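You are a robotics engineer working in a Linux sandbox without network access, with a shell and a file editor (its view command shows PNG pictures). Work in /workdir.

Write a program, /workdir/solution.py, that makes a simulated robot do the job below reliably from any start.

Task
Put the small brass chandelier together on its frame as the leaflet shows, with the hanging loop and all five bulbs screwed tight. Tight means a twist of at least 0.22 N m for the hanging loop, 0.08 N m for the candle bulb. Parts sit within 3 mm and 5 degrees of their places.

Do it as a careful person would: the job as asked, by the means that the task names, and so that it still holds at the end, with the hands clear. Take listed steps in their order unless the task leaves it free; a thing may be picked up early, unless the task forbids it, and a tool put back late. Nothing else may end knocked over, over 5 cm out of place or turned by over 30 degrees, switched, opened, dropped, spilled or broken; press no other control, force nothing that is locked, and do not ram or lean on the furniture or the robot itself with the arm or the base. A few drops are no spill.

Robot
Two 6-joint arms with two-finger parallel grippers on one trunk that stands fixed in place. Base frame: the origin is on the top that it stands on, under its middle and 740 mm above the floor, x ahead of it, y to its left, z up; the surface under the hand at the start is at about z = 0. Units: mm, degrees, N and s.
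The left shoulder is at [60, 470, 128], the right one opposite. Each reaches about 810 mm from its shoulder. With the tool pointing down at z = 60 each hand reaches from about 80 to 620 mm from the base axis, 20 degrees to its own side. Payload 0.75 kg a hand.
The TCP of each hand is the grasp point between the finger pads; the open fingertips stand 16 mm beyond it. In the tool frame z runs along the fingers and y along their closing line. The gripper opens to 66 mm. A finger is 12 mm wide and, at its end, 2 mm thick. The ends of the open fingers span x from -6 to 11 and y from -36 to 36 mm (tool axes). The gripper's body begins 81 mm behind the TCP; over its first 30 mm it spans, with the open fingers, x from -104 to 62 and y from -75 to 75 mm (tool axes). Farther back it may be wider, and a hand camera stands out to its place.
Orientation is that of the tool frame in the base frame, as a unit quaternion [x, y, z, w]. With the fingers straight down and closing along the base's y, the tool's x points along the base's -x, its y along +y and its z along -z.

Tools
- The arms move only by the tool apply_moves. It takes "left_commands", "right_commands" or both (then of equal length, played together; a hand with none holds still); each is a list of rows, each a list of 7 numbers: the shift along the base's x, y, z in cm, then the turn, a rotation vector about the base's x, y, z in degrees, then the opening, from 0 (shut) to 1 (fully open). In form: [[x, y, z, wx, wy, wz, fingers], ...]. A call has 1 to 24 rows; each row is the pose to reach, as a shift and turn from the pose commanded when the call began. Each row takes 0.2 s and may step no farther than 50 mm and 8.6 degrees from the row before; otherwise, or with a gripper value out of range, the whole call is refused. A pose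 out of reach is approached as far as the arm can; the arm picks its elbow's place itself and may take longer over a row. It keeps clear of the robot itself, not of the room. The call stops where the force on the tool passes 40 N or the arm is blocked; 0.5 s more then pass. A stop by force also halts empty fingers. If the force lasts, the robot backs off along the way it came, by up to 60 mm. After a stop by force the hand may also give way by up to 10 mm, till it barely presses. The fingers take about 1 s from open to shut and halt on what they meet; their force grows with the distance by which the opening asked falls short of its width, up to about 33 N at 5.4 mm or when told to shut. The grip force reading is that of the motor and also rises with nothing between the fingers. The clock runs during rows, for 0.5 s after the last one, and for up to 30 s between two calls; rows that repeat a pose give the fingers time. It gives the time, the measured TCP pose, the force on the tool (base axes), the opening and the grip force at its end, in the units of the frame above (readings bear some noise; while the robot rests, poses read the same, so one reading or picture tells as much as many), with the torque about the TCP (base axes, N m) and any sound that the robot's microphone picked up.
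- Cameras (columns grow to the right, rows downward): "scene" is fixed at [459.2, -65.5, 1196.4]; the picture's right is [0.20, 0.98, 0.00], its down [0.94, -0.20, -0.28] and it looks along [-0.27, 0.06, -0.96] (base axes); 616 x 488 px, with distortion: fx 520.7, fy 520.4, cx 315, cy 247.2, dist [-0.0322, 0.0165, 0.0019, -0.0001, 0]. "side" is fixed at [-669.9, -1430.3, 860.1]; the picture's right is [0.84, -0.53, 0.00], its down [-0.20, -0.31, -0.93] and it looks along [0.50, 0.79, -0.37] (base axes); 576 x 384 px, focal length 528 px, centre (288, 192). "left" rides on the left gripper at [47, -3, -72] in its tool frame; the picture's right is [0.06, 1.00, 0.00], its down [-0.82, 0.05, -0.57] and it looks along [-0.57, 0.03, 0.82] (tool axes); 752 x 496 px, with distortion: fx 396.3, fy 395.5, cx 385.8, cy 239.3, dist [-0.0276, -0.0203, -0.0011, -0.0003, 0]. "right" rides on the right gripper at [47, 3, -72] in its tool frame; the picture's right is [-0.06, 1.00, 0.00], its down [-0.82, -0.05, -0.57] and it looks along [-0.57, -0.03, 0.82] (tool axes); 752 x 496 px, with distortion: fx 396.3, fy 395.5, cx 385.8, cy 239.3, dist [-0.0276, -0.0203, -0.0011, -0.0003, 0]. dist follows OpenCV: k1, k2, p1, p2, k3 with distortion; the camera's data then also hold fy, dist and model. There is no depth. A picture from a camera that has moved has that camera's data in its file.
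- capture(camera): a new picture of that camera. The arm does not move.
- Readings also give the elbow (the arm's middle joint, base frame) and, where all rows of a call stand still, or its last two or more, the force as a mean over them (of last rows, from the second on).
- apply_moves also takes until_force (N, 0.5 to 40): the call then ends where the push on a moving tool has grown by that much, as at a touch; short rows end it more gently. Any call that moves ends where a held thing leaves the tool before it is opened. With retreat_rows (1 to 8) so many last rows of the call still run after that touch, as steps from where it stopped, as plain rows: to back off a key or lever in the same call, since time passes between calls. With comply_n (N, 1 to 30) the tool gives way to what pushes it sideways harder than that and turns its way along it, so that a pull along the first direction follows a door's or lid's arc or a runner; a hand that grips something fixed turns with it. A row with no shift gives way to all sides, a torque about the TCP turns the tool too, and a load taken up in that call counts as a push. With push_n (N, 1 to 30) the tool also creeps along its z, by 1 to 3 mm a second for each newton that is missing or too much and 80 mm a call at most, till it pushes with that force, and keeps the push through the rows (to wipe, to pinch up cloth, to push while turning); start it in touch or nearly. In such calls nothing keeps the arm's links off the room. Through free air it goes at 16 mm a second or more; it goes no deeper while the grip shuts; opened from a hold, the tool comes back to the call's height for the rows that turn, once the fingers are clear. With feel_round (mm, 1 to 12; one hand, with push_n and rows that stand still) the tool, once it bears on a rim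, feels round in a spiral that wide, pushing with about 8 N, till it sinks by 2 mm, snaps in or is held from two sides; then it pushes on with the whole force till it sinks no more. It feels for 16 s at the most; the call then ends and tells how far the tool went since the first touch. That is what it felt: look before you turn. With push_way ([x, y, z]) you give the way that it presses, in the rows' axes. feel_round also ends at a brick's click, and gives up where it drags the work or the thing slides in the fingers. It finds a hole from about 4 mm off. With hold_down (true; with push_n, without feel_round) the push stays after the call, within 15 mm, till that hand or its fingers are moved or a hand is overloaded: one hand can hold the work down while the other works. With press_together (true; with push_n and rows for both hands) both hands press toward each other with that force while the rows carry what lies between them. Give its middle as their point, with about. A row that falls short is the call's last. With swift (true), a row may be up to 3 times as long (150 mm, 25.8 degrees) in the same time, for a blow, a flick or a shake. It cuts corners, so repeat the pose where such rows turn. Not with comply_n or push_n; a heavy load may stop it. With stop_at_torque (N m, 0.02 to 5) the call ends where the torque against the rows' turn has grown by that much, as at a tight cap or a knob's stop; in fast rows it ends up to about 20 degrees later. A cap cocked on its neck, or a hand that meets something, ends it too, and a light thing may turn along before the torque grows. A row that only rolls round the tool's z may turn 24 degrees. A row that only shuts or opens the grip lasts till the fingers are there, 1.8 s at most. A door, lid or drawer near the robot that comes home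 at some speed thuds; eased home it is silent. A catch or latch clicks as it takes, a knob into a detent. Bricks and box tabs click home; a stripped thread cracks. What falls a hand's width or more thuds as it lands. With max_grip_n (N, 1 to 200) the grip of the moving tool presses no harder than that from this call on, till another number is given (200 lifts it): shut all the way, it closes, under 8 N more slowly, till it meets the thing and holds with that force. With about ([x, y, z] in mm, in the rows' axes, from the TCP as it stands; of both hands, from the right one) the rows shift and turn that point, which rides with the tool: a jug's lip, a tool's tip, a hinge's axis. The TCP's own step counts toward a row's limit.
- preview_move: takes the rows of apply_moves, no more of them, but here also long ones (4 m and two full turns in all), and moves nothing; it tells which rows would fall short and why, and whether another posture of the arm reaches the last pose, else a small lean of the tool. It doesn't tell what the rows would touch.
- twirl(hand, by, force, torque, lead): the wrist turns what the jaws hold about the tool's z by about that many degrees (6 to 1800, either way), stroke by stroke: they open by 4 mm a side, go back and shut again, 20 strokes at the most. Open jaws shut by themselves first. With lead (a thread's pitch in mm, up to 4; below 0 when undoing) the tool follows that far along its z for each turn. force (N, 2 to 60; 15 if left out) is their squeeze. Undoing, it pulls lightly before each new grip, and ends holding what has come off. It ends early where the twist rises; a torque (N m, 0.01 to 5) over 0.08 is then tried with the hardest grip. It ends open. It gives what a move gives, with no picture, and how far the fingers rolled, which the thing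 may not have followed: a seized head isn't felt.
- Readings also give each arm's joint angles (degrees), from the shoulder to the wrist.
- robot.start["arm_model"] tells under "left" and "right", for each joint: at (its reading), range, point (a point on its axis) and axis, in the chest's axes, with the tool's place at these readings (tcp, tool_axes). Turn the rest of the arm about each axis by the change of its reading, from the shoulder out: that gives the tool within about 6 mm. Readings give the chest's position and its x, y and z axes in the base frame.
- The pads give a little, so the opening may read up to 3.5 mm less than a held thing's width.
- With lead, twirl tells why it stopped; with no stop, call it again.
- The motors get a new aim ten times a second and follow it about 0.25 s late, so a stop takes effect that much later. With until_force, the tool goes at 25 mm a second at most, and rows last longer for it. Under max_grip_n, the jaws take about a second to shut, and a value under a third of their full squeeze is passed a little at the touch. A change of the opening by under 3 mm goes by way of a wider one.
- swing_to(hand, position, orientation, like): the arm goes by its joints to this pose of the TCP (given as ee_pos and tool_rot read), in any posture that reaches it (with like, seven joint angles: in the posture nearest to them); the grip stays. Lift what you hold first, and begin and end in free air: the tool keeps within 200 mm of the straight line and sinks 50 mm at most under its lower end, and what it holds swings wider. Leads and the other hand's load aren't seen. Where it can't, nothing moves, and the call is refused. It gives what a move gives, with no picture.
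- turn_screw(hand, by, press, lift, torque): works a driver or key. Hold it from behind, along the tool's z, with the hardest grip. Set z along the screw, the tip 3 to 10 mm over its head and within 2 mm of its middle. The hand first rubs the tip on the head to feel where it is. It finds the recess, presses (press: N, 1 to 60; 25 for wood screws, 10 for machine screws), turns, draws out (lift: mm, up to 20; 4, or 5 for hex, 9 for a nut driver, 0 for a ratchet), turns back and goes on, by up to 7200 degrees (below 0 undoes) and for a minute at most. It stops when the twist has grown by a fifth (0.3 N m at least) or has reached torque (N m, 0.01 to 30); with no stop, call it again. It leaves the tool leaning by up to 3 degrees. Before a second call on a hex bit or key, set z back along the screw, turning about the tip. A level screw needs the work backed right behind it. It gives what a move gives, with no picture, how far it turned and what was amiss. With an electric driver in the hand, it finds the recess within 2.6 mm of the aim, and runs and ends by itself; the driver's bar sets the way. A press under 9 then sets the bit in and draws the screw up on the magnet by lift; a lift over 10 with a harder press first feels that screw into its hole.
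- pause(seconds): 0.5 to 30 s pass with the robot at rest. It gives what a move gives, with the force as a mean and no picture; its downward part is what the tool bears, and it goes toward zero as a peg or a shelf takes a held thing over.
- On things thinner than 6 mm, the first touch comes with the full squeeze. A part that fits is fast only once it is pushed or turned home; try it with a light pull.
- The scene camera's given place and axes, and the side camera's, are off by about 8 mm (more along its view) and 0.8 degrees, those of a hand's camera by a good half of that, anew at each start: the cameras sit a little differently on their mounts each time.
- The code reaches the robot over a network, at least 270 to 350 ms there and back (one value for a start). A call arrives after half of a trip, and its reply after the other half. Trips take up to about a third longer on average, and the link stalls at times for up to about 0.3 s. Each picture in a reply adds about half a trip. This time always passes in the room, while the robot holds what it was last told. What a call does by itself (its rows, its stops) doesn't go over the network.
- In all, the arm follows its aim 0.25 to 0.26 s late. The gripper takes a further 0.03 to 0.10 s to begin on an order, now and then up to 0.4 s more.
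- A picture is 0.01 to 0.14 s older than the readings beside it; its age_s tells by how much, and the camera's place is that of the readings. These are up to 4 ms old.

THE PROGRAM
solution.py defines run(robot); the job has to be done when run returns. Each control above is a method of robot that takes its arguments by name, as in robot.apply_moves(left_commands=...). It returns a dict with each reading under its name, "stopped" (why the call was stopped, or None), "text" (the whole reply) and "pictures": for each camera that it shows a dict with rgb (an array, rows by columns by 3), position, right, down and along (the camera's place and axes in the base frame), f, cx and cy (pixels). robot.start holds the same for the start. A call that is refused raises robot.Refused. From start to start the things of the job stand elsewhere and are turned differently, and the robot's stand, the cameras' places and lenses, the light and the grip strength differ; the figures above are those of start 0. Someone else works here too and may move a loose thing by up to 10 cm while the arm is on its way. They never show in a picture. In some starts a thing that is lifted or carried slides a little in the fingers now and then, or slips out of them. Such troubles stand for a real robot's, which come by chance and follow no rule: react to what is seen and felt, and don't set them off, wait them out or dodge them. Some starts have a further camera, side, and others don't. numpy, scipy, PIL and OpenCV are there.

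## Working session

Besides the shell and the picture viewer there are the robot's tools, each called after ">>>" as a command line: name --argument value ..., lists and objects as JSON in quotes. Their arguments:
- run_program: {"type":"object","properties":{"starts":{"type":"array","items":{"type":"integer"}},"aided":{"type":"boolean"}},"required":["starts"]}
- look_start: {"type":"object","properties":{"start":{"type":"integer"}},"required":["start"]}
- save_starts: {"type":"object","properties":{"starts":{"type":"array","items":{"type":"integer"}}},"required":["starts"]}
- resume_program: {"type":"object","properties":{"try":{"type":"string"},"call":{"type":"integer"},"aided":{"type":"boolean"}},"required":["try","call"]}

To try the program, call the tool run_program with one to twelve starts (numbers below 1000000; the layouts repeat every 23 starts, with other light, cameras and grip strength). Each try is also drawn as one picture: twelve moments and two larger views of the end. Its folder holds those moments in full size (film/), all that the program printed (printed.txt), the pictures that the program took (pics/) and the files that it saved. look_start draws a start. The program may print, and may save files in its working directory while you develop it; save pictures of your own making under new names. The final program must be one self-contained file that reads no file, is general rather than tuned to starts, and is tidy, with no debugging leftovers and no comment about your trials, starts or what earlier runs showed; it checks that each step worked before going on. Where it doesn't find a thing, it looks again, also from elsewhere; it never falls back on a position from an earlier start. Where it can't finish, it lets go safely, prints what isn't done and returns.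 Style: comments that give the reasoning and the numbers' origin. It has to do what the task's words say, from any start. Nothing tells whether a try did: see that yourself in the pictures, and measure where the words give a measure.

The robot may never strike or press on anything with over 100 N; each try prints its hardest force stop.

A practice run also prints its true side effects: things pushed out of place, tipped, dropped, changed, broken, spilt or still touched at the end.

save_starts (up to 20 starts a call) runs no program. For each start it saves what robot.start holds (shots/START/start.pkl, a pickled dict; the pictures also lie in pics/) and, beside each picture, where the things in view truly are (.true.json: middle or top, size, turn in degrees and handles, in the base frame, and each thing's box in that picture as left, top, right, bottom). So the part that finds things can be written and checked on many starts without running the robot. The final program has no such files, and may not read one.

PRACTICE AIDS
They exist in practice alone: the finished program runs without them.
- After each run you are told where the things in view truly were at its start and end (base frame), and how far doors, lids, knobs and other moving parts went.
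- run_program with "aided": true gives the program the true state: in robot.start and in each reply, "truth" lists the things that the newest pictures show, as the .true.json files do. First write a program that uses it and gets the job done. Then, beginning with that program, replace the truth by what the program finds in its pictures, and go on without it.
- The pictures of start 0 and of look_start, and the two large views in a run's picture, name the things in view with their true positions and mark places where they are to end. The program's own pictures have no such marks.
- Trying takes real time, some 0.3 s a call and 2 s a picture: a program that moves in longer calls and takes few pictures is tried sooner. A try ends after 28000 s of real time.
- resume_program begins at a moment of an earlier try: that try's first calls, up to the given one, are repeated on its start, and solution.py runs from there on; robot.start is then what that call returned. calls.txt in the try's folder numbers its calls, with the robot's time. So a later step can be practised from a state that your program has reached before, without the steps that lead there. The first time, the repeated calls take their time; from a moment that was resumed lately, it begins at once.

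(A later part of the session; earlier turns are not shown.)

```bash
cd /workdir; cat src/40_vision.py src/50_arm.py
```

```text
# ------------------------------------------------------------------ vision
# Things are found and measured by laying their outlines over the edges in a picture. That needs
# no fixed colours or brightness, which differ from camera to camera.

# Corners of one finger (tool axes; y counts outward from its pad).
FINGER = np.array([(x, y, z) for z, xs, ys in ((17, (-3, 8), (0, 3)), (-30, (-23, 20), (3, 18)),
                                               (-52, (-33, 28), (4, 27)), (-66, (-26, 22), (4, 27)))
                   for x in xs for y in ys], float)


def camera_pose(shot):
    """The camera's pose as the robot gives it."""
    axes = np.array([shot["right"], shot["down"], shot["along"]], float).T
    return pose(shot["position"], Rotation.from_matrix(axes).as_rotvec(degrees=True))


def sample(image, pixels):
    at = pixels.astype(np.float32)
    return cv2.remap(image, at[..., 0], at[..., 1], cv2.INTER_LINEAR)


class Picture:
    def __init__(self, shot):
        self.given = self.T = camera_pose(shot)
        self.arm = None
        self.focal = np.array([shot["f"], shot.get("fy") or shot["f"]])
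        self.centre = np.array([shot["cx"], shot["cy"]])
        self.dist = np.zeros(5) if shot.get("dist") is None else np.array(shot["dist"], float)
        # The root evens out grain and contrast between light and shade. Colour differences are
        # weighted up, as they mark the edge of a thing better than its shading does.
        r, g, b = np.moveaxis(cv2.GaussianBlur(16 * np.sqrt(shot["rgb"] + np.float32(4)), (0, 0), 0.7), -1, 0)
        self.tones = np.dstack([(r + g + b) / 3, 2.5 * (r - g), 1.5 * (g - b)])
        self.free = np.pad(np.ones(np.array(r.shape) - 8, np.float32), 4)
        self.grains = {}

    def bare(self):
        """The same without its pixels."""
        out = copy.copy(self)
        out.tones = out.free = out.grains = None
        return out

    def twin(self):
        """The same, to blank more of it."""
        out = copy.copy(self)
        out.free, out.grains = self.free.copy(), {}
        return out

    @property
    def eye(self):
        return self.T[:3, 3]

    def project(self, points):
        T = self.T.astype(points.dtype)
        x, y, depth = (T[:3, :3].T @ (points.reshape(-1, 3) - T[:3, 3]).T).reshape(3, *points.shape[:-1])
        # The lens model folds back far outside the picture, so points out there are pinned.
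        x, y = np.clip([x, y] / np.maximum(depth, 1e-3), -1.2, 1.2)
        k1, k2, p1, p2, k3, fx, fy, cx, cy = map(float, [*self.dist, *self.focal, *self.centre])
        r2 = x * x + y * y
        scale = 1 + r2 * (k1 + r2 * (k2 + r2 * k3)) + 2 * (p1 * y + p2 * x)
        return np.stack([(x * scale + p2 * r2) * fx + cx, (y * scale + p1 * r2) * fy + cy], -1)

    def blank(self, points, margin):
        """Leaves out the part of the picture that a convex thing with these corners covers."""
        p = (points - self.eye) @ self.T[:3, :3]
        hull = cv2.convexHull((p[:, :2] / np.maximum(p[:, 2:], 2) * self.focal + self.centre).astype(np.int32))
        cv2.fillPoly(self.free, [hull], 0)
        cv2.polylines(self.free, [hull], True, 0, 2 * margin + 1)
        self.grains = {}

    def blank_balls(self, middles, radii):
        """The same for a set of balls."""
        x, y, depth = ((middles - self.eye) @ self.T[:3, :3]).T
        radii = np.broadcast_to(radii, depth.shape)
        ahead = 1.2 * depth > np.max([abs(x), abs(y), radii], 0)
        for pixel, radius in zip(self.project(middles[ahead]), (radii / depth)[ahead] * self.focal[0]):
            cv2.circle(self.free, (int(pixel[0]), int(pixel[1])), int(radius) + 2, 0, -1)

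    def shows(self, points):
        return sample(self.free, self.project(points).reshape(-1, points.shape[-2], 2)).reshape(points.shape[:-1]) > 0.9

    def grain(self, blur):
        """Edge direction at each pixel as (cos, sin) of twice its angle, near length 1 on a clear edge."""
        if blur not in self.grains:
            smooth = cv2.GaussianBlur(self.tones, (0, 0), 0.8)
            gx, gy = cv2.Sobel(smooth, -1, 1, 0) / 8, cv2.Sobel(smooth, -1, 0, 1) / 8
            field = np.dstack([(gx * gx - gy * gy).sum(2), 2 * (gx * gy).sum(2)])
            field *= (self.free / (np.linalg.norm(field, axis=2) + 16))[..., None]
            self.grains[blur] = cv2.GaussianBlur(field, (0, 0), blur)
        return self.grains[blur]

    def outline(self, shape, T, others=(), spacing=5):
        """Points of the shape's outline that nothing hides, about spacing pixels apart, and their tangents."""
        eye = put(inv(T), self.eye[None])[0]
        stride = max(1, spacing * np.linalg.norm(eye - shape.middle) / self.focal[0])
        lines = np.concatenate([piece.outline(eye) for piece in shape.pieces])
        lines = lines[np.arange(stride / 2, len(lines), stride).astype(int)] @ T[:3, :3].T
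        lines[:, 0] += T[:3, 3]
        for other, U in [(shape, T), *others]:
            lines = lines[~other.hides(U, lines[:, 0] + 0.4 * lines[:, 2], self.eye)]
        return lines[:, 0], lines[:, 1]

    def crossing(self, points, tangents):
        """Pixels of outline points, and the direction across the outline there."""
        pixels = self.project(points)
        way = unit(self.project(points + 0.2 * tangents) - pixels)
        return pixels, way[..., ::-1] * [1, -1]

    def edges(self, pixels, across, reach):
        """How far across from each pixel the likeliest edge lies, and how strong it is."""
        s = np.arange(-reach - 1, reach + 1.1, 0.5)
        line = pixels[:, None] + s[:, None] * across[:, None]
        tones = sum(sample(self.tones, line + side * across[:, None, ::-1] * [1, -1]) for side in (-1.2, 0, 1.2)) / 3
        change = np.linalg.norm(tones[:, 2:] - tones[:, :-2], axis=2) * (sample(self.free, line)[:, 1:-1] > 0.9)
        a, b, c, s = change[:, :-2], change[:, 1:-1], change[:, 2:], s[2:-2]
        peaks = b * ((b >= a) & (b > c))
        best = np.arange(len(b)), (peaks * np.exp(-(s / reach) ** 2)).argmax(1)
        between_samples = 0.25 * (a - c)[best] / np.minimum((a - 2 * b + c)[best], -1e-6)
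        return s[best[1]] + np.clip(between_samples, -0.5, 0.5), peaks[best]


def match(picture, shape, T, tries, blur, others=()):
    """How well the edges follow the shape at each of the poses tries (all near T), and how much
    of its outline is in view there; both are 1 at the most."""
    points, tangents = picture.outline(shape, T, others, spacing=max(3, 2 * blur))
    if len(points) < 5:
        return np.zeros((2, len(tries)))
    few = slice(0, None, len(points) // 150 + 1)
    x, y = picture.crossing(points[few], tangents[few])[1].T
    pixels = picture.project(put(tries.astype(np.float32), put(inv(T), points[few]).astype(np.float32)))
    grain = sample(picture.grain(blur), pixels).reshape(len(tries), -1)
    return grain @ np.c_[x * x - y * y, 2 * x * y].ravel() / len(x), sample(picture.free, pixels).mean(1)


class Fit:
    """Moves a shape from the pose T till its outline lies on the edges in all the pictures.

    spread: how far (3 shifts, 3 turns; in the axes of pivot and about it) it may lie from guess.
    reaches: how many pixels to either side each round looks for an edge."""

    def __init__(self, pictures, shape, T, pivot, spread, reaches, others=(), guess=None):
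        guess = T if guess is None else guess
        step = between(np.eye(4), inv(pivot) @ T @ inv(guess) @ pivot)
        for reach in reaches:
            self.T = pivot @ pose(step[:3], step[3:]) @ inv(pivot) @ guess
            self.sureness = np.diag(1 / np.square(spread, dtype=float))
            pull = -self.sureness @ step
            self.seen = self.hits = 0
            for picture in pictures:
                points, tangents = picture.outline(shape, self.T, others)
                if len(points) == 0:
                    continue
                free = picture.shows(points)
                if not free.any():
                    continue
                points = points[free]
                pixels, across = picture.crossing(points, tangents[free])
                off, strength = picture.edges(pixels, across, reach)
                shift = np.stack([((picture.project(points + 0.1 * axis) - pixels) * across).sum(1) * 10
                                  for axis in pivot[:3, :3].T], 1)
                slope = np.c_[shift, np.radians(np.cross(put(inv(pivot), points) - step[:3], shift))]
                # Faint edges count little, and so do those that disagree with the rest. Neighbouring
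                # points err together, so each is trusted to 2 pixels only.
                weight = np.clip((strength - 2) / 8, 0, 1) / (1 + (off / max(0.7, reach / 4)) ** 2) ** 2 / 4
                self.sureness += slope.T @ (slope * weight[:, None])
                pull += slope.T @ (weight * off)
                self.seen += len(points)
                self.hits += int(((abs(off) < 1.2) & (strength > 3)).sum())
            step = step + np.linalg.solve(self.sureness, pull)
        self.T = pivot @ pose(step[:3], step[3:]) @ inv(pivot) @ guess
        self.share = self.hits / max(self.seen, 1)


def grid(*axes):
    return np.stack(np.meshgrid(*axes, indexing="ij"), -1).reshape(-1, len(axes))


def span(half, step):
    return np.arange(-round(half / step), round(half / step) + 1) * step


def poses(steps):
    """Poses from rows of a shift and a rotation vector."""
    T = np.tile(np.eye(4), (len(steps), 1, 1))
    T[:, :3, :3], T[:, :3, 3] = Rotation.from_rotvec(steps[:, 3:], degrees=True).as_matrix(), steps[:, :3]
    return T


# -------------------------------------------------------------------- arms

# Friction lets each joint trail its aim by about this much (degrees). The aim is set that far ahead.
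PLAY = np.array([0.11, 0.55, 0.42, 0.11, 0.16, 0.12])
FULL_WIDTH = 66.0
# How far each error of an arm may be from zero: foot shift and lean, joint zeros, camera shift and turn.
ERROR_SPREAD = np.array([5, 5, 5, 0.4, 0.4, 0.7, 0.7, 0.7, 2, 2, 3, 4.5, 4.5, 4.5, 0.45, 0.45, 0.45])


def hold_up(q):
    """The aim at which the soft joints rest at q under the arm's weight (fitted to aims and readings)."""
    upper, fore, roll, bend = np.radians([q[..., 1] + 11, q[..., 1] + q[..., 2], q[..., 3], q[..., 4]])
    sin, cos, none = np.sin, np.cos, 0 * upper
    return q - np.stack([none, 0.75 * sin(upper) + 0.5 * sin(fore), 0.5 * sin(fore), -0.55 * sin(fore) * sin(roll) * sin(bend),
                         0.3 * (sin(fore) * cos(roll) * cos(bend) + cos(fore) * sin(bend)), none], -1)


class Arm:
    """One arm. Its readings are off by up to a centimetre and some degrees, but in a fixed way;
    error holds what is known of that, and all poses here are the true ones."""

    def __init__(self, robot, hand):
        self.robot, self.hand = robot, hand
        self.error = NO_ERROR
        self.opening = 1.0
        self.held = self.held_width = None
        self.take(robot.start)
        self.aim = hold_up(self.q)
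        self.mount = inv(self.reading) @ camera_pose(robot.start["pictures"][hand])
        self.view = self.develop(robot.start["pictures"][hand])  # tells what the open fingers leave free

    def take(self, reply):
        self.reply = reply
        self.reading = read_pose(self.hand, reply)
        # The pose is read more finely than the joints, but tells them only away from a straight elbow or wrist.
        coarse, fine = read_joints(self.hand, reply), inverse(self.hand, self.reading)
        self.q = fine if abs(fine - coarse).max() < 0.5 else coarse
        self.width = reply[self.hand + "_grip_width"]
        self.force = np.array(reply.get(self.hand + "_mean force", reply[self.hand + "_wrist_force"]))
        self.moment = np.array(reply[self.hand + "_moment"])

    def true(self, q, error):
        """Turns a pose as read at the joint angles q into the true one."""
        return forward(self.hand, q, error) @ inv(forward(self.hand, q))

    @property
    def tool(self):
        return self.true(self.q, self.error) @ self.reading

    def lens(self, error):
        """The camera's true pose in the tool frame."""
        return moved(self.mount, error[11:])

    def joints_for(self, T):
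        return inverse(self.hand, T, self.error)

    def send(self, aims, **options):
        """Takes the joints' aim through these values, one a row. Returns why it stopped, or None."""
        for first in range(0, len(aims), 24):
            before, self.aim = self.aim, aims[first:first + 24][-1]
            start, *targets = forward(self.hand, np.array([before, *aims[first:first + 24]]))
            steps = [between(start, T) for T in targets]
            rows = [[*map(float, step[:3] / 10), *map(float, step[3:]), float(self.opening)] for step in steps]
            try:
                self.take(self.robot.apply_moves(**{self.hand + "_commands": rows}, **options))
            except self.robot.Refused as refusal:
                self.aim = before
                raise Trouble(f"a move of the {self.hand} arm was refused: {refusal}")
            stopped = self.reply["stopped"] or ("out of reach" if "out of reach" in self.reply["text"] else None)
            if stopped:
                self.aim = hold_up(self.q)
                self.wait(1)  # fingers that have lost their part need that long to show it
            if self.held:
                self.check_grip()
            if stopped:
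                return stopped

    def check_grip(self):
        """Empty fingers read under 1 mm. The pads' give changes the opening by well under a quarter."""
        thing = self.held
        thing.T = self.tool @ thing.in_hand
        if self.width < 1:
            self.held = None
            raise Lost(thing)
        if self.width < 0.75 * self.held_width:
            self.held_width = 0
            raise Trouble(f"the {thing.kind} has slid in the fingers")

    def wait(self, seconds):
        self.take(self.robot.pause(seconds=seconds))

    def glide(self, aims, speed=40, **options):
        """Takes the aim along a chain of values, at most speed mm and 8 degrees a row."""
        chain = [self.aim]
        for aim in aims:
            chain += list(np.linspace(chain[-1], aim, int(abs(aim - chain[-1]).max() / 0.1) + 2)[1:])
        T = forward(self.hand, np.array(chain))
        cost = np.maximum(np.linalg.norm(np.diff(T[:, :3, 3], axis=0), axis=1) / speed,
                          np.linalg.norm(np.diff(T[:, :3, :3], axis=0), axis=(1, 2)) / (2 ** 0.5 * np.radians(8)))
        cost = np.r_[0, np.cumsum(cost)]
        rows = np.searchsorted(cost, np.linspace(0, cost[-1], int(cost[-1]) + 2)[1:-1])
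        return self.send([chain[k] for k in rows] + [chain[-1]] * 2, **options)

    def follow(self, path, speed=40, touching=False, **options):
        """Goes along a path of joint angles, which ends in free air unless touching is set."""
        lead, aims = np.clip(self.aim - hold_up(self.q), -PLAY, PLAY), []
        for a, b in zip([self.q, *path], path):
            lead = lead + (PLAY * np.sign(b - a) - lead) * np.clip(abs(b - a) / 0.2 - 0.3, 0, 1)
            aims.append(hold_up(b) + lead)
        stopped = self.glide(aims, speed, **options)
        if not touching:
            # A free joint rests within its play of the aim; any more is an error of the reckoned aim.
            self.aim = hold_up(self.q) + np.clip(self.aim - hold_up(self.q), -PLAY, PLAY)
        return stopped

    def straight(self, goal, start=None):
        """Joint path on which the tool goes straight to the pose goal."""
        start = self.tool if start is None else start
        step = between(start, goal)
        count = int(max(np.linalg.norm(step[:3]) / 10, np.linalg.norm(step[3:]) / 3)) + 1
        return self.joints_for(np.array([moved(start, step * k / count) for k in range(1, count + 1)]))

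    def settle(self, goal, within=0.7, point=np.zeros(3), tries=5):
        """Corrects in free air till a point that rides with the tool is that near its goal."""
        for _ in range(tries):
            off = np.linalg.norm(put(goal, point[None]) - put(self.tool, point[None]))
            near = off < within and np.linalg.norm(between(self.tool, goal)[3:]) < max(0.8, within)
            if near or self.follow([self.joints_for(goal)]):
                return

    def grip(self, width, force=200):
        """Sets the fingers to a width; 0 shuts them, with at most the given force."""
        self.opening = min(1.0, width / FULL_WIDTH)
        self.send([self.aim], max_grip_n=force)

    def shut(self, force):
        self.grip(0, force)
        self.wait(0.5)

    def relax(self):
        """Takes the aim back to where the hand is, so that it presses on nothing."""
        self.glide([hold_up(self.q)], speed=15)

    def feel_round(self):
        """Presses down, and spirals outward if the held part bears on a rim."""
        self.send([self.aim] * 2, push_n=6, feel_round=4, push_way=[0, 0, -1])
        self.aim = hold_up(self.q)

    def picture(self):
        shot = self.robot.capture(camera=self.hand)["pictures"][self.hand]
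        return self.develop(shot)

    def develop(self, shot):
        """A picture of the hand's camera, with its true pose and without the fingers."""
        picture = Picture(shot)
        picture.arm, picture.q, picture.reading = self, self.q, picture.given @ inv(self.mount)
        picture.T = self.camera(picture, self.error)
        for side in (-1, 1):
            corners = (FINGER + [0, self.width / 2, 0]) * [1, side, 1]
            picture.blank(put(picture.T @ inv(self.lens(self.error)), corners), 4)
        return picture

    def camera(self, picture, error):
        return self.true(picture.q, error) @ picture.reading @ self.lens(error)
```

```bash
cd /workdir; cat src/60_plan.py src/70_site.py
```

```text
# ---------------------------------------------------------------- planning
# The arm is a set of balls (x, y, z, radius), the room a cloud of points on all surfaces.

def row(start, end, count, radius):
    return np.c_[np.linspace(start, end, count), np.full(count, radius)]


# One finger (y outward from its pad) tapers from 10 x 2 mm at its end to 60 x 22 mm at its root.
FINGER_BALLS = np.vstack([row([x0, y, z], [x1, y, z], n, r) for z, x0, x1, y, n, r in (
    (14, -1, 6, 1.5, 3, 2), (8, -3, 7, 2.5, 3, 3), (0, -5, 7, 4, 3, 4), (-10, -9, 9, 6, 3, 5.5),
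    (-22, -13, 10, 9, 3, 7.5), (-36, -17, 13, 12, 3, 10), (-52, -22, 17, 15, 3, 12), (-68, -14, 10, 15, 2, 13))])
BODY_BALLS = np.vstack([
    row([-18, -62, -94], [-18, 62, -94], 6, 21), row([14, -62, -94], [14, 62, -94], 6, 21),  # the fingers' rail
    row([-90, -15, -116], [-90, 15, -116], 2, 27), row([-62, -15, -122], [-62, 15, -122], 2, 27),  # bracket
    row([-5, 0, -125], [0, 0, -200], 4, 38), [[50, 0, -80, 15], [36, 0, -95, 15]]])  # motors, camera
FOREARM_BALLS = row([0, 0, -300], [0, 0, -35], 8, 38)
UPPER_ARM_BALLS = row([-60, 0, -230], [-45, 0, 0], 7, 38)
# The robot's own fixed parts: the foot of an arm, and the mast, which leans away from the work.
ARM_FOOT = Lathe([(0, 0), (105, 0), (105, 8), (70, 10), (70, 80), (55, 85), (55, 165), (0, 165)])
MAST = Lathe([(0, 0), (54, 0), (54, 50), (42, 55), (35, 120), (10, 200), (10, 600), (0, 600)])
ROBOT_FIXED = np.vstack([MAST.skin[::3], *[ARM_FOOT.skin[::4] + SHOULDER[hand] * [1, 1, 0] for hand in HANDS]])
# The robot refuses to take a hand nearer to an arm's foot than about this (mapped with preview_move).
FOOT_GUARD = Lathe([(0, 0), (117, 0), (117, 85), (66, 87), (66, 200), (0, 200)])
GUARDS = np.vstack([FOOT_GUARD.skin[::3] + SHOULDER[hand] * [1, 1, 0] for hand in HANDS])
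# The arms stay near the table: there is a wall behind it and other work to its left.
FAR_BOUND, LEFT_BOUND, RIGHT_BOUND = 680.0, 700.0, -850.0


def reachable(q):
    return ((q > JOINT_LOW) & (q < JOINT_HIGH)).all(-1)


def arm_balls(arm, q, width):
    """Middles and radii of the balls of hand, forearm and upper arm, at joint angles q (n, 6)."""
    T = links(arm.hand, q, arm.error)
    finger = FINGER_BALLS + [0, width / 2, 0, 0]
    hand = np.vstack([finger, finger * [1, -1, 1, 1], BODY_BALLS])
    return [(put(U, balls[:, :3]), balls[:, 3]) for U, balls in ((T[5], hand), (T[2], FOREARM_BALLS),
                                                                 (T[1], UPPER_ARM_BALLS))]


class Room:
    """What an arm has to keep clear of. floor: the height below which anything may be."""

    def __init__(self, arm, other_balls, clouds, floor):
        self.arm, self.floor = arm, floor
        shell = unit(grid(*[(-1, 0, 1)] * 3))
        for middles, radii in other_balls:
            clouds = [*clouds, (middles[0, :, None] + (radii[:, None, None] + 15) * shell).reshape(-1, 3)]
        self.tree = cKDTree(np.vstack([*clouds, ROBOT_FIXED, GUARDS]), compact_nodes=False)

    def gap(self, middles, radii, limit):
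        """Least gap between the room and each set of balls, up to limit."""
        x, y, z = np.moveaxis(middles, -1, 0)
        gaps = np.minimum(np.min([FAR_BOUND - x, LEFT_BOUND - y, y - RIGHT_BOUND, z - self.floor], 0) - radii, limit).min(1)
        for k in (radii < 14, radii >= 14):
            if k.any():
                far = self.tree.query(middles[:, k], distance_upper_bound=limit + radii[k].max())[0]
                gaps = np.minimum(gaps, (far - radii[k]).min(1))
        return gaps

    def clearance(self, q, width, load=None, limit=25):
        """Least gap at each of the joint angles q (n, 6), -99 out of reach. load: points that ride with the tool."""
        gaps = np.full(len(q), -99.0)
        ok = reachable(q)
        if ok.any():
            hand, forearm, upper = arm_balls(self.arm, q[ok], width)
            found = [self.gap(*hand, limit), self.gap(*forearm, limit)]
            # The hand against its own upper arm, and its bracket against its own forearm. The arm
            # knows itself well, so a fifth of the usual gap will do.
            for some, other, spare in ((slice(0, None, 3), upper, 0), (slice(-10, -6), forearm, 22)):
                apart = np.linalg.norm(hand[0][:, some, None] - other[0][:, None], axis=-1)
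                found.append(5 * ((apart - hand[1][some, None] - other[1]).min((1, 2)) + spare))
            if load is not None:
                points = put(forward(self.arm.hand, q[ok], self.arm.error), load)
                found.append(self.gap(points, np.full(len(load), 2.0), limit))
            gaps[ok] = np.min(found, 0)
        return gaps

    def route(self, goal, width, load, rng, margin=20):
        """A joint path from where the arm is to the joint angles goal, by the shortest free chain of
        waypoints that are strewn above both ends and toward the shoulder."""
        arm = self.arm
        ends = np.array([np.clip(arm.q, JOINT_LOW + 0.1, JOINT_HIGH - 0.1), goal])
        end_gaps = self.clearance(ends, width, load, margin + 2)
        end_places = forward(arm.hand, ends, arm.error)

        def free(a, b, margin):
            q = np.linspace(a, b, int(abs(b - a).max() / 1.5) + 2)
            places = forward(arm.hand, q, arm.error)[:, None, :3, 3]
            # Near its ends the path may be as tight as the ends are.
            need = (end_gaps - 2 + 0.2 * np.linalg.norm(places - end_places[:, :3, 3], axis=2)).min(1)
            return (self.clearance(q, width, load, margin) >= np.minimum(need, margin)).all()

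        if free(*ends, margin):
            return [goal]
        for count, wide, margin in ((60, 1, margin), (150, 2, margin), (250, 2, margin / 2)):
            T = end_places[rng.integers(2, size=count)]
            steps = rng.normal(size=(count, 6)) * rng.random((count, 1)) * [60, 60, 0, 4, 4, 30] * wide
            steps[:, :2] += (SHOULDER[arm.hand] - T[:, :3, 3])[:, :2] * 0.6 * rng.random((count, 1)) ** 2
            steps[:, 2] = rng.uniform(0, 260, count)
            q = arm.joints_for(np.array([moved(U, step) for U, step in zip(T, steps)]))
            q = np.clip(q, JOINT_LOW + 1, JOINT_HIGH - 1)
            nodes = np.vstack([ends, q[self.clearance(q, width, load, margin) >= min(margin, end_gaps.min())]])
            cost = np.linalg.norm((nodes[:, None] - nodes) * [2, 2, 2, 1, 1, 0.5], axis=2) + 10
            tried = set()
            for _ in range(4 * count):
                before = dijkstra(cost, indices=1, return_predecessors=True)[1]
                if before[0] < 0:
                    break
                chain = [0]
                while chain[-1] != 1:
                    chain.append(before[chain[-1]])
                for i, j in zip(chain, chain[1:]):
                    if (i, j) not in tried and not free(nodes[i], nodes[j], margin):
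                        cost[i, j] = cost[j, i] = 0
                        break
                    tried.add((i, j))
                else:
                    return list(nodes[chain[1:]])
        raise Trouble(f"the {arm.hand} arm finds no free way")


def hand_pose(yaw, pitch):
    """The tool pointing down, then tipped forward by pitch toward the compass direction yaw.
    Its camera is then behind and under it."""
    return spin(2, yaw) @ spin(1, 180 - np.asarray(pitch))


# ------------------------------------------------------------ the workplace

class Thing:
    def __init__(self, kind, T):
        self.kind, self.shape, self.T = kind, SHAPES[kind], T
        self.place = None  # the place on the frame that it is on
        self.how = self.grip = self.in_hand = self.spare_spot = None  # set while it is held


class Site:
    """What is known of the workplace, and the ways of looking at it and moving about in it."""

    def __init__(self, robot):
        self.robot = robot
        self.rng = np.random.default_rng(0)
        self.left, self.right = self.arms = [Arm(robot, hand) for hand in HANDS]
        self.frame = self.first_frame = None
        self.frame_fixed = False
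        self.sightings = []
        self.things = []
        self.floor = 0.0

    # -- moving

    def other(self, arm):
        return self.right if arm is self.left else self.left

    def parked(self, arm):
        """Joint angles that take the arm up and aside, out of the way of the other one."""
        side = np.sign(SHOULDER[arm.hand][1])
        return inverse(arm.hand, pose([230, 400 * side, 340]) @ hand_pose(-20 * side, 25))

    def room(self, arm, without=None, other_q=None):
        """The arm's surroundings but for one thing, with the other arm parked or at other_q."""
        clouds = [put(thing.T, thing.shape.skin) for thing in self.things if thing not in (arm.held, without)]
        if self.frame is not None:
            clouds.append(put(self.frame, FRAME.skin))
        other = self.other(arm)
        other_q = self.parked(other) if other_q is None else other_q
        return Room(arm, arm_balls(other, other_q[None], other.width), clouds, self.floor)

    def load(self, arm):
        return None if arm.held is None else put(arm.held.in_hand, arm.held.shape.skin[::12])

    def margin(self, arm):
        """The gap kept in free moves; wide while the arm's errors are little known."""
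        return 20 if sum(picture.arm is arm for picture, _, _ in self.sightings) > 2 else 35

    def travel(self, arm, q):
        """Takes the arm through free air to the joint angles q."""
        for _ in range(3):
            room = self.room(arm, other_q=self.other(arm).q)
            stopped = arm.follow(room.route(q, arm.width, self.load(arm), self.rng, self.margin(arm)))
            if stopped and stopped != "out of reach":
                raise Trouble(f"the {arm.hand} arm was stopped: {stopped}")
            if np.linalg.norm(arm.tool[:3, 3] - forward(arm.hand, q, arm.error)[:3, 3]) < 12:
                return
        raise Trouble(f"the {arm.hand} arm does not get where it should")

    def park(self, arm):
        if abs(arm.q - self.parked(arm)).max() > 5:
            self.travel(arm, self.parked(arm))
        if arm.opening < 1 and not arm.held:
            arm.grip(FULL_WIDTH)

    def park_both(self):
        for arm in sorted(self.arms, key=lambda arm: -abs(arm.tool[1, 3])):
            self.park(arm)

    # -- finding the frame, and the arms' errors by it

    def overviews(self):
        """Pictures of the table's middle, as many as are asked for: by the fixed cameras, then by each hand."""
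        self.park_both()
        for camera in [name for name in ("scene", "side") if name in self.robot.start["pictures"]]:
            picture = Picture(self.robot.capture(camera=camera)["pictures"][camera])
            picture.robot = self.body()
            yield picture
        for arm, side in zip(self.arms, (1, -1)):
            self.travel(arm, arm.joints_for(pose([190, 150 * side, 360]) @ hand_pose(-50 * side, -5)))
            picture = arm.picture()
            picture.robot = self.body(arm)
            self.park(arm)
            yield picture

    def find_frame(self):
        """Tries the frame at every place within the arms' reach; it looks the same every 72 degrees.
        Returns the picture that shows it."""
        tile = poses(grid(span(48, 4), span(48, 4), [0], [0], [0], [0]))
        for picture in self.overviews():
            # A hand's camera is nearer and may be turned by some degrees, which shows as a lean of the frame.
            blur, lean, reaches = (1.2, 0.1, (4, 3, 3, 2)) if picture.arm is None else (2.5, 4, range(12, 1, -1))
            found = []
            for x, y, yaw in grid([200, 300, 400, 500], span(100, 100), span(32, 8)):
                T = pose([x, y, 0], [0, 0, yaw])
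                score = match(picture, FRAME, T, tile @ T, blur)[0]
                found.append((score.max(), tile[score.argmax()] @ T))
            T = max(found, key=lambda pair: pair[0])[1]
            fit = Fit([picture], FRAME, T, T, [10, 10, 4 * lean, lean, lean, 5], reaches)
            note("overview", fit.T[:3, 3], between(np.eye(4), fit.T)[3:], fit.seen, fit.share)  #DBG
            if fit.share > 0.55 and fit.hits > 80:
                self.frame = self.first_frame = pose([*fit.T[:2, 3], 0], [0, 0, between(np.eye(4), fit.T)[5]])
                return picture
        raise Trouble("the frame is not found")

    def blockers(self, but=None):
        return [(thing.shape, thing.T) for thing in self.things if thing is not but]

    def sight_frame(self, picture):
        """Measures the frame in a hand's picture and learns the arm's errors from that."""
        arm, T = picture.arm, self.frame
        known = sum(other.arm is arm for other, _, _ in self.sightings)
        others = self.blockers()
        if known < 5:
            # The camera may still be turned by some degrees from where it is thought to be.
            doubt = 7 if known == 0 else 4
            steps = grid([0], [0], span(12, 12), span(doubt, 0.6), span(doubt, 0.6), span(doubt, 2.3))
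            tries = picture.T @ poses(steps) @ inv(picture.T) @ T
            T = tries[match(picture, FRAME, T, tries, 2.5, others)[0].argmax()]
        reaches = (10, 8, 6, 5, 4, 3, 3) if known < 5 else (6, 4, 3, 3)
        fit = Fit([picture], FRAME, T, picture.T, [15, 15, 15, 5, 5, 5], reaches, others, guess=self.frame)
        if fit.hits < 120 or fit.share < 0.6:
            return False
        self.sightings.append((picture.bare(), inv(picture.T) @ fit.T, np.linalg.cholesky(fit.sureness).T))
        self.calibrate(arm)
        picture.T = arm.camera(picture, arm.error)
        return True

    def calibrate(self, arm):
        """The errors of the arm, and at first the frame's place, that best explain all sightings of the frame."""
        arms = [arm] if self.frame_fixed else self.arms

        def frame(x):
            return self.frame if self.frame_fixed else moved(self.first_frame, np.r_[x[-3:-1], 0, 0, 0, x[-1]])

        def misfit(x):
            errors = dict(zip(arms, x[:-3].reshape(-1, len(NO_ERROR))))
            out = [x / np.r_[np.tile(ERROR_SPREAD, len(arms)), 15, 15, 2]]
            for picture, seen, weight in self.sightings:
                if picture.arm in errors:
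                    off = weight @ between(np.eye(4), inv(picture.arm.camera(picture, errors[picture.arm])) @ frame(x) @ inv(seen))
                    out.append(off / (1 + off @ off / 25) ** 0.25)  # a wrong sighting must not spoil the rest
            return np.concatenate(out)

        x = np.r_[np.concatenate([one.error for one in arms]), between(self.first_frame, self.frame)[[0, 1, 5]]]
        x = least_squares(misfit, x, method="lm", max_nfev=8 * len(x)).x
        self.frame = frame(x)
        for one, error in zip(arms, x[:-3].reshape(-1, len(NO_ERROR))):
            one.error = error

    # -- looking

    def body(self, but=None):
        """The robot as sets of balls, but for the hand of one arm."""
        return [(ROBOT_FIXED, 10.0)] + [(middles[0], radii) for arm in self.arms
                                        for middles, radii in arm_balls(arm, arm.q[None], arm.width)[arm is but:]]

    def look(self, arm, picture=None):
        picture = picture or arm.picture()
        picture.robot = self.body(arm)
        picture.sighted = self.sight_frame(picture)
        return picture

    def outlooks(self, arm, points, count=1500):
        """Free poses of the arm: their joint angles, the camera's place, and which points it sees from there."""
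        rng = self.rng
        T = hand_pose(rng.uniform(-180, 180, count), rng.uniform(-35, 35, count)) @ spin(0, rng.uniform(-20, 20, count))
        lens = arm.lens(arm.error)
        aim = points[rng.integers(len(points), size=count)] + rng.normal(size=(count, 3)) * [40, 40, 0]
        T[:, :3, 3] = aim - (T @ lens)[:, :3, 2] * rng.uniform(170, 450, (count, 1)) - (T @ lens)[:, :3, 3]
        q = arm.joints_for(T)
        keep = (self.room(arm).clearance(q, arm.width, self.load(arm), 45) > self.margin(arm)) & (abs(T[:, 0, 3] - 330) < 230)
        cameras = T[keep] @ lens
        view = arm.view
        return q[keep], cameras[:, :3, 3], view.shows(put(view.T @ inv(cameras), points))

    def learn_arm(self, arm, count=5):
        """Looks at the frame from postures that differ as much as they can."""
        points = put(self.frame, FRAME.skin[::200])
        q, _, seen = self.outlooks(arm, points, 4000)
        q = q[seen.mean(1) > min(0.7, np.quantile(seen.mean(1), 0.8))]
        used, pictures = [arm.q], []
        for _ in range(2 * count):
            apart = np.linalg.norm((q[:, None] - used) * [1.5, 1.5, 1.5, 1, 1, 0.5], axis=2)
            used.append(q[(apart.min(1) - 0.4 * apart[:, -1]).argmax()])
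            self.travel(arm, used[-1])
            pictures.append(self.look(arm))
            if sum(picture.sighted for picture in pictures) == count:
                return pictures
        raise Trouble(f"the {arm.hand} camera does not see the frame")
```

```bash
cd /workdir; cat src/75_search.py src/85_leaflet.py src/90_job.py
```

```text
# -------------------------------------------------------- finding the parts

STOCK = {"bulb": 5, "column": 1, "crown": 1, "loop": 1, "sleeve": 5}
TALLEST = SHAPES["leaflet"].skin[:, 2].max()  # of all on the table
# Points over the part of the table that a hand can reach.
TABLE = grid(np.arange(0, 560, 50.0), span(500, 50), [25.0])
TABLE = TABLE[cKDTree(ROBOT_FIXED[:, :2]).query(TABLE[:, :2])[0] > 10]


def tipped(kind, tilts, yaws):
    """Poses in which the part rests on the table, tipped by these angles and with its middle over the origin."""
    shape, out = SHAPES[kind], []
    for T in spin(0, np.array(tilts, float)):
        x, y, _ = put(T, shape.middle[None])[0]
        out.extend(spin(2, yaws) @ pose([-x, -y, -put(T, shape.skin)[:, 2].min()]) @ T)
    return np.array(out)


HALF_TURN, FULL_TURN = np.arange(0, 180, 15.0), np.arange(0, 360, 15.0)
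STANDING = {"bulb": pose([0, 0, 8])[None], "column": pose()[None], "crown": pose()[None],
            "loop": spin(2, HALF_TURN), "sleeve": pose()[None]}
# The tilts are those of the long sides of each part's convex outline.
LYING = {"bulb": tipped("bulb", [80], FULL_TURN), "column": tipped("column", [85, 101], FULL_TURN),
         "crown": tipped("crown", [55], FULL_TURN), "loop": tipped("loop", [101], FULL_TURN),
         "sleeve": tipped("sleeve", [90], HALF_TURN)}


def likely(pictures, shape, rests, points, step, count):
    """The poses near the points at which the edges in the pictures best follow the shape's outline,
    with their scores, best first. rests: the ways it may stand or lie; step: the search grid's."""
    shifts = grid(span(12 * step, step), span(12 * step, step), [0], [0], [0], [0])
    tile, found = poses(shifts), []
    for x, y in points[0, :2] + np.unique(np.round((points - points[0])[:, :2] / (25 * step)), axis=0) * 25 * step:
        near = [picture for picture in pictures if picture.shows(shifts[::4, :3] + [x, y, shape.middle[2]]).any()]
        for T in pose([x, y, 0]) @ rests if near else ():
            tries = tile @ T
            score, seen = np.sum([match(picture, shape, T, tries, 1 + step / 3) for picture in near], 0)
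            score = score / (seen + 1)  # what few pictures show counts less
            for _ in range(3):
                k = score.argmax()
                found.append((score[k], tries[k]))
                score[np.linalg.norm(shifts - shifts[k], axis=1) < 8 * step] = 0
    best = []
    for score, T in sorted(found, key=lambda pair: -pair[0]):
        if len(best) < count and all(np.linalg.norm((T - U)[:2, 3]) > 8 * step for _, U in best):
            best.append((score, T))
    return best


class Search(Site):
    def uncluttered(self, picture):
        """The picture without the robot, the frame and what is on it, and the leaflet."""
        out = picture.twin()
        out.blank_balls(put(self.frame, FRAME.skin[::3]), 4.0)
        for middles, radii in picture.robot:
            out.blank_balls(middles, radii)
        for thing in self.things:
            if thing.place or thing.kind == "leaflet":
                out.blank(put(thing.T, thing.shape.skin[::5]), 2)
        return out

    def look_over(self, arm, points, most):
        """Takes pictures till each of the points has been seen from three sides."""
        q, eyes, seen = self.outlooks(arm, points)
        sight = eyes[:, None] - points
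        worth = seen * np.clip(1.6 - np.linalg.norm(sight, axis=2) / 450, 0, 1)
        need, pictures = np.full(len(points), 2.2), []
        while len(q) and len(pictures) < most and (need > 0).mean() > 0.1:
            gain = worth @ need.clip(0) ** 2
            k = (gain / (1 + np.linalg.norm(q - arm.q, axis=1) / 600)).argmax()
            self.travel(arm, q[k])
            pictures.append(self.look(arm))
            shown = self.uncluttered(pictures[-1]).shows(points)
            need -= worth[k] * np.where(shown, 1, 0.3)
            # Looking again along nearly the same line tells little more.
            worth = worth * np.where(seen[k] & ((unit(sight) * unit(sight[k])).sum(2) > np.cos(np.radians(18))), 0.2, 1)
        return pictures

    def look_round(self, points, most):
        """Each hand looks over those of the points that lie on its side."""
        pictures = []
        self.park_both()
        for arm in self.arms:
            own = points[points[:, 1] * SHOULDER[arm.hand][1] >= 0]
            if len(own) > len(points) / 5:
                pictures += self.look_over(arm, own, most)
                self.park(arm)
        return pictures

    def find_leaflet(self, pictures=()):
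        """It stands beyond the frame's middle, turned more or less to the robot."""
        shape, points = SHAPES["leaflet"], TABLE[(TABLE[:, 0] > 400) & (abs(TABLE[:, 1]) < 400)]
        for _ in range(3):
            if pictures:
                views = [self.uncluttered(picture) for picture in pictures]
                score, T = likely(views, shape, spin(2, span(48, 4) - 90), points + [50, 0, 0], 8, 1)[0]
                fit = Fit(pictures, shape, T, T, [20, 20, 0.1, 0.1, 0.1, 4], (8, 6, 4), [(FRAME, self.frame)])
                note("leaflet", score, fit.T[:2, 3], np.degrees(np.arctan2(fit.T[1, 0], fit.T[0, 0])), fit.seen, fit.share)  #DBG
                if fit.share > 0.65 and fit.hits > 150:
                    self.things.append(Thing("leaflet", fit.T))
                    return self.things[-1]
            self.floor = TALLEST
            pictures = [*pictures, *self.look_round(points + [0, 0, 100], 3)]
            self.floor = 0.0
        raise Trouble("the leaflet is not found")

    def middle(self, thing):
        return put(thing.T, thing.shape.middle[None])[0]

    def missing(self):
        counts = {kind: count - sum(thing.kind == kind for thing in self.things) for kind, count in STOCK.items()}
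        return {kind: count for kind, count in counts.items() if count > 0}

    def refit(self, pictures, thing):
        """Fits a thing that rests on the table; only one that lies may be tilted otherwise than thought."""
        tilt = 0.3 if thing.T[2, 2] > 0.9 else 5
        return Fit(pictures, thing.shape, thing.T, pose(self.middle(thing)), [4, 4, 0.2 + tilt / 3, tilt, tilt, 15],
                   (5, 4, 3, 3, 3), [(FRAME, self.frame), *self.blockers(thing)])

    def seek(self, pictures, views, rests, points):
        """Adds those of the missing parts that rest near the points in one of these ways."""
        fits = []
        for kind in self.missing():
            shape = SHAPES[kind]
            for score, T in likely(views, shape, rests[kind], points, 3, STOCK[kind] + 3):
                if score > 0.15:
                    for score, T in likely(views, shape, rests[kind], put(T, shape.middle[None]), 1, 1):
                        fits.append((self.refit(pictures, Thing(kind, T)), kind, score))
        for fit, kind, score in sorted(fits, key=lambda found: -found[0].share):
            thing = Thing(kind, fit.T)
            apart = all(np.linalg.norm(self.middle(thing) - self.middle(other)) > 22 for other in self.things
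                        if other.kind in STOCK)
            # Of a true part's outline over four fifths lie on edges, of a chance likeness under two thirds.
            if fit.share > 0.66 and fit.hits > 35 and score > 0.22 and apart and kind in self.missing():
                note("found", kind, self.middle(thing), "up", thing.T[2, 2], "score", score, fit.seen, fit.share)  #DBG
                self.add(thing, views)
            elif apart and fit.share > 0.45:  #DBG
                note("  not", kind, self.middle(thing), "up", thing.T[2, 2], "score", score, fit.seen, fit.share)  #DBG

    def add(self, thing, views):
        self.things.append(thing)
        for view in views:
            view.blank(put(thing.T, thing.shape.skin[::5]), 0)

    def identify(self, pictures, points):
        """Forgets the loose things that the pictures no longer show, and seeks those that are missing."""
        views = [self.uncluttered(picture) for picture in pictures]
        for thing in [thing for thing in self.things if not thing.place and thing.kind != "leaflet"]:
            fit = self.refit(pictures, thing)
            if fit.seen > 60 and fit.share < 0.45:
                note("gone", thing.kind, thing.T[:3, 3], fit.seen, fit.share)  #DBG
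                self.things.remove(thing)
        self.seek(pictures, views, STANDING, points)
        bulbs = [thing.T[:3, 3] for thing in self.things if thing.kind == "bulb" and not thing.place and thing.T[2, 2] > 0.9]
        if bulbs and not any(thing.kind == "holder" for thing in self.things):
            for _, T in likely(views, SHAPES["holder"], spin(2, span(90, 3)), np.mean(bulbs, 0)[None], 3, 1):
                fit = self.refit(pictures, Thing("holder", T))
                note("holder", fit.T[:3, 3], fit.seen, fit.share)  #DBG
                if fit.share > 0.5:
                    self.add(Thing("holder", fit.T), views)
        self.seek(pictures, views, LYING, points)

    def survey(self, near=None):
        """Looks for all missing parts, first near a point if one is given, then everywhere and from new sides."""
        pictures = []
        for reach in (150, 300, np.inf, np.inf) if near is not None else (np.inf,) * 3:
            points = TABLE if near is None else TABLE[np.linalg.norm((TABLE - near)[:, :2], axis=1) < reach]
            self.park_both()
            self.floor = SHAPES["bulb"].skin[:, 2].max() + 10  # the tallest loose part, in its holder
            pictures = pictures[-14:] + self.look_round(points, 7)
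            self.floor = 0.0
            for picture in pictures:
                picture.T = picture.arm.camera(picture, picture.arm.error)
            self.frame_fixed = True
            self.identify(pictures, points)
            if not self.missing():
                return
        raise Trouble("not found: " + ", ".join(self.missing()))

    def begin(self):
        """Finds the frame, learns the arms' errors and finds all else on the table."""
        self.floor = TALLEST
        overview, pictures = self.find_frame(), []
        for arm in self.arms:
            pictures += self.learn_arm(arm)
            self.park(arm)
        for picture in pictures:
            picture.T = picture.arm.camera(picture, picture.arm.error)
        overview.T = self.frame @ inv(self.first_frame) @ overview.T
        note("frame", self.frame[:3, 3], [int(picture.sighted) for picture in pictures])  #DBG
        self.find_leaflet([overview, *pictures])
        self.survey()


# ------------------------------------------------- a leaflet that is in the way

BOARD = pose([0, -96, 2]) @ spin(0, -30)  # x along the leaflet's board, z up its slope
# Of the 5 cm and 30 degrees that the leaflet may end out of place, some is kept for it to slip in the fingers.
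MOST_SHIFT, MOST_TURN = 36, 25


def leaflet_gap(T, points):
    """How far the points stay outside the leaflet at the pose(s) T, at the least."""
    planes = SHAPES["leaflet"].pieces[0].planes
    return (put(inv(T), points) @ planes[:, :3].T + planes[:, 3]).max(-1).min(-1)


class Mover(Hands):
    def way_out(self, leaflet, home, work):
        """Poses that draw the leaflet out from under the frame along its length, turn it, and
        bring it back near home where it leaves most room for the work. Also the end that leads."""
        others = np.vstack([put(self.frame, FRAME.skin[::10])] + [put(T, shape.skin[::20]) for shape, T in self.blockers(leaflet)])
        steps = grid(span(MOST_SHIFT, 4), span(MOST_SHIFT, 4), [0], [0], [0], span(MOST_TURN, 2.5))
        goals = home @ poses(steps[np.linalg.norm(steps[:, :2], axis=1) <= MOST_SHIFT])
        goal = max(goals, key=lambda T: min(leaflet_gap(T, work) - 30, leaflet_gap(T, others), 10)
                   - 0.05 * np.linalg.norm(between(home, T)))
        end = -np.sign(put(inv(leaflet.T), self.frame[None, :3, 3])[0, 0])
        for out in range(0, 130, 10):
            first = leaflet.T @ pose([end * out, 0, 0])
            second = goal @ pose([end * max(0, end * (inv(goal) @ first)[0, 3]), 0, 0])
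            way = np.array([moved(A, between(A, B) * k) for A, B in ((leaflet.T, first), (first, second), (second, goal))
                            for k in np.linspace(0, 1, 9)[1:]])
            if leaflet_gap(way[7:], others).min() > min(12, leaflet_gap(goal, others) - 1):
                note("leaflet way", out, between(home, goal), leaflet_gap(goal, work), leaflet_gap(goal, others))  #DBG
                return way, end
        raise Trouble("the leaflet is in the way and can't be moved")

    def drag(self, leaflet, way, end):
        """Pinches the leaflet's board deeply at one end and slides it along the way."""
        grips = np.array([BOARD @ pose([end * 185, 0, height]) @ spin(1, -end * (90 + tilt)) @ spin(2, roll)
                          for height, tilt, roll in grid(np.arange(90, 280, 20), np.arange(0, 70, 10), [0, 180])])
        grips = grips[leaflet_gap(np.eye(4), put(grips, BODY_BALLS[:, :3])) > 32]
        chain = [leaflet.T @ grips @ pose([0, 0, -65]), *(np.array([leaflet.T, *way[3::4]])[:, None] @ grips),
                 way[-1] @ grips @ pose([0, 0, -65])]
        # The lower the grip, the less the leaflet tips.
        scores = np.array([rate(self.room(arm, leaflet), chain, FULL_WIDTH) - grips[:, 2, 3] / 30 for arm in self.arms])
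        if scores.max() < -50:
            raise Trouble("neither hand finds a grip on the leaflet")
        arm, grip = self.arms[scores.max(1).argmax()], grips[scores.max(0).argmax()]
        note("leaflet grip", arm.hand, grip[:3, 3], grip[:3, 2], grip[:3, 0], scores.max())  #DBG
        self.travel(arm, arm.joints_for(leaflet.T @ grip @ pose([0, 0, -65])))
        arm.follow(arm.straight(leaflet.T @ grip), speed=15)
        arm.settle(leaflet.T @ grip, 2)
        arm.shut(200)
        note(" shut", arm.width, between(leaflet.T @ grip, arm.tool))  #DBG
        if 0.5 < arm.width < 8:
            arm.follow(arm.joints_for(way @ grip), speed=10, touching=True, until_force=15)
            note(" dragged", arm.width, between(way[-1] @ grip, arm.tool), arm.force, arm.moment * 100)  #DBG
            arm.relax()
            leaflet.T = arm.tool @ inv(grip)
        arm.grip(FULL_WIDTH)
        arm.follow(arm.straight(arm.tool @ pose([0, 0, -65])), speed=15)
        self.park(arm)

    def make_room(self):
        """Moves the leaflet a little if it stands over a socket or too near one for the fingers."""
        leaflet = next(thing for thing in self.things if thing.kind == "leaflet")
        work = put(self.frame @ np.array(SOCKETS), grid([0], [0], np.arange(CUP_TOP, 260, 20))).reshape(-1, 3)
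        home = leaflet.T
        for _ in range(4):
            off = between(home, leaflet.T)
            note("leaflet off", off, leaflet_gap(leaflet.T, work))  #DBG
            if leaflet_gap(leaflet.T, work) > 22 and np.linalg.norm(off[:2]) < 44 and abs(off[5]) < 28:
                return
            self.drag(leaflet, *self.way_out(leaflet, home, work))
            self.things.remove(leaflet)
            leaflet = self.find_leaflet()
        raise Trouble("the leaflet stays in the way")


# ----------------------------------------------------------------- the job

class Job(Mover):
    def places(self):
        """The leaflet's steps in their order. Of like parts, the one for the farthest socket goes
        first, so that the hand need not reach over those that are in."""
        def on_stem(name, kind, seat, rest):
            return Place(name, kind, self.frame @ pose([0, 0, seat]), STEM_TOP, rest)

        crown = HUB_TOP + SHAPES["column"].skin[:, 2].max()
        loop = crown + SHAPES["crown"].skin[:, 2].max()
        # The loop's thread takes hold 1 mm down the stem. A bulb sinks 6 mm and is then turned 7.5 mm deeper.
        places = [on_stem("column", "column", HUB_TOP, HUB_TOP), on_stem("crown", "crown", crown, crown),
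                  on_stem("hanging loop", "loop", loop, STEM_TOP - 1)]
        for kind, seat, rest in (("sleeve", CUP_TOP, CUP_TOP), ("bulb", SOCKET_TOP - 13.5, SOCKET_TOP - 6)):
            side = np.mean([thing.T[1, 3] for thing in self.things if thing.kind == kind])
            shoulder = SHOULDER["left" if side > 0 else "right"]
            sockets = sorted(self.frame @ np.array(SOCKETS), key=lambda T: -np.linalg.norm(T[:3, 3] - shoulder))
            places += [Place(f"{kind} {k + 1}", kind, T @ pose([0, 0, seat]), SOCKET_TOP, rest) for k, T in enumerate(sockets)]
        return places

    def inspect(self, place, thing):
        """Looks at the place from several sides, and tells whether the part is on it, at whatever height."""
        self.park_both()
        points = put(place.seat, thing.shape.skin[::40])
        arm = min(self.arms, key=lambda arm: np.linalg.norm(SHOULDER[arm.hand] - points[0]))
        pictures, others = self.look_over(arm, points, 4), [(FRAME, self.frame), *self.blockers(thing)]
        fits = []
        for turn in spin(2, HALF_TURN if thing.kind == "loop" else [0]):
            tries = np.array([place.at(z) @ turn for z in np.arange(place.seat[2, 3], place.mouth + 1, 0.5)])
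            score = sum(match(picture, thing.shape, tries[0], tries, 1.5, others)[0] for picture in pictures)
            T = tries[np.argmax(score)]
            fits.append(Fit(pictures, thing.shape, T, T, [1, 1, 2, 3, 3, 8], (5, 4, 3, 3), others))
        fit = max(fits, key=lambda fit: fit.share)
        note(" inspect", between(place.seat, fit.T), len(pictures), fit.seen, fit.share)  #DBG
        if fit.share > 0.6:
            thing.T = fit.T
        return fit.share > 0.6

    def is_home(self, place, thing):
        """Within the task's 3 mm and 5 degrees, less what the measure may be off."""
        return abs(thing.T[2, 3] - place.seat[2, 3]) < 2 and angle_between(thing.T[:3, 2], UP) < 4

    def shift_part(self, place):
        """Sets a part that no hand can bring straight to its place down elsewhere, and looks where it has come to rest."""
        way, goal = self.choose_shift(place)
        arm, thing = way[:2]
        self.pick(place, *way)
        thing.spare_spot = goal
        self.set_down(arm)
        if 0.5 < goal[2, 2] < 0.99:
            thing.T = pose([*goal[:2, 3], 0]) @ spin(2, np.degrees(np.arctan2(goal[1, 0], goal[0, 0])))
        if not self.spot(arm, thing):
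            raise Lost(thing)

    def try_step(self, place):
        arm = None
        if place.thing is None:
            way = self.choose_grip(place)
            if way is None:
                self.shift_part(place)
                raise Trouble(f"the {place.kind} had to be set down elsewhere first")
            arm = way[0]
            self.pick(place, *way)
            self.put_on(arm, place)
        thing, threaded = place.thing, place.kind in THREADS
        if threaded:
            arm = self.screw(place)
        if not (arm and self.spot(arm, thing) and self.is_home(place, thing)):
            if not self.inspect(place, thing):
                raise Lost(thing)
            if thing.T[2, 3] > place.rest + (-1.5 if threaded else 2):
                thing.place = place.thing = None  # to be taken off and put on anew
            if place.thing is None or not self.is_home(place, thing) or (threaded and not arm):
                raise Trouble(f"the {thing.kind} is not home, or not tight")
        note("DONE", place.name, between(place.seat, thing.T))  #DBG
        thing.T = place.seat @ spin(2, between(place.seat, thing.T)[5])
        place.done = True

    def find_again(self, place, thing):
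        """A part that has left the fingers over its place may have dropped onto it."""
        thing.place = place.thing = None
        if np.linalg.norm((thing.T - place.seat)[:2, 3]) < 25 and self.inspect(place, thing):
            if thing.T[2, 3] < place.rest + 2 and angle_between(thing.T[:3, 2], UP) < 4:
                thing.place, place.thing = place, thing
        else:
            self.things.remove(thing)
            self.survey(thing.T[:3, 3])

    def free_hands(self, place=None):
        """A part that is round its stem or in its socket already is let go there; any other is set down."""
        for arm in [arm for arm in self.arms if arm.held]:
            thing = arm.held
            if place and np.linalg.norm((thing.T - place.seat)[:2, 3]) < 5 and thing.T[2, 3] < place.mouth + 1:
                self.let_go(arm, thing.how.width)
                raise Lost(thing)
            self.set_down(arm)

    def do_step(self, place):
        lost = None
        for _ in range(10):
            try:
                self.free_hands(place)
                if lost:
                    thing, lost = lost, None
                    self.find_again(place, thing)
                return self.try_step(place)
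            except Trouble as trouble:
                print(f"{place.name}: {trouble}")
                lost = trouble.thing if isinstance(trouble, Lost) else lost
        raise Trouble(f"the {place.name} could not be fitted")


def run(robot):
    job, places = Job(robot), []
    try:
        job.begin()
        places = job.places()
        job.make_room()
        for place in places:
            job.do_step(place)
        print("The chandelier is put together.")
    except Trouble as trouble:
        print(f"Stopped: {trouble}. Not done:", ", ".join(place.name for place in places if not place.done) or "all")
    try:
        job.free_hands()
        job.park_both()
    except Trouble as trouble:
        print(f"The hands could not be taken away: {trouble}")
```

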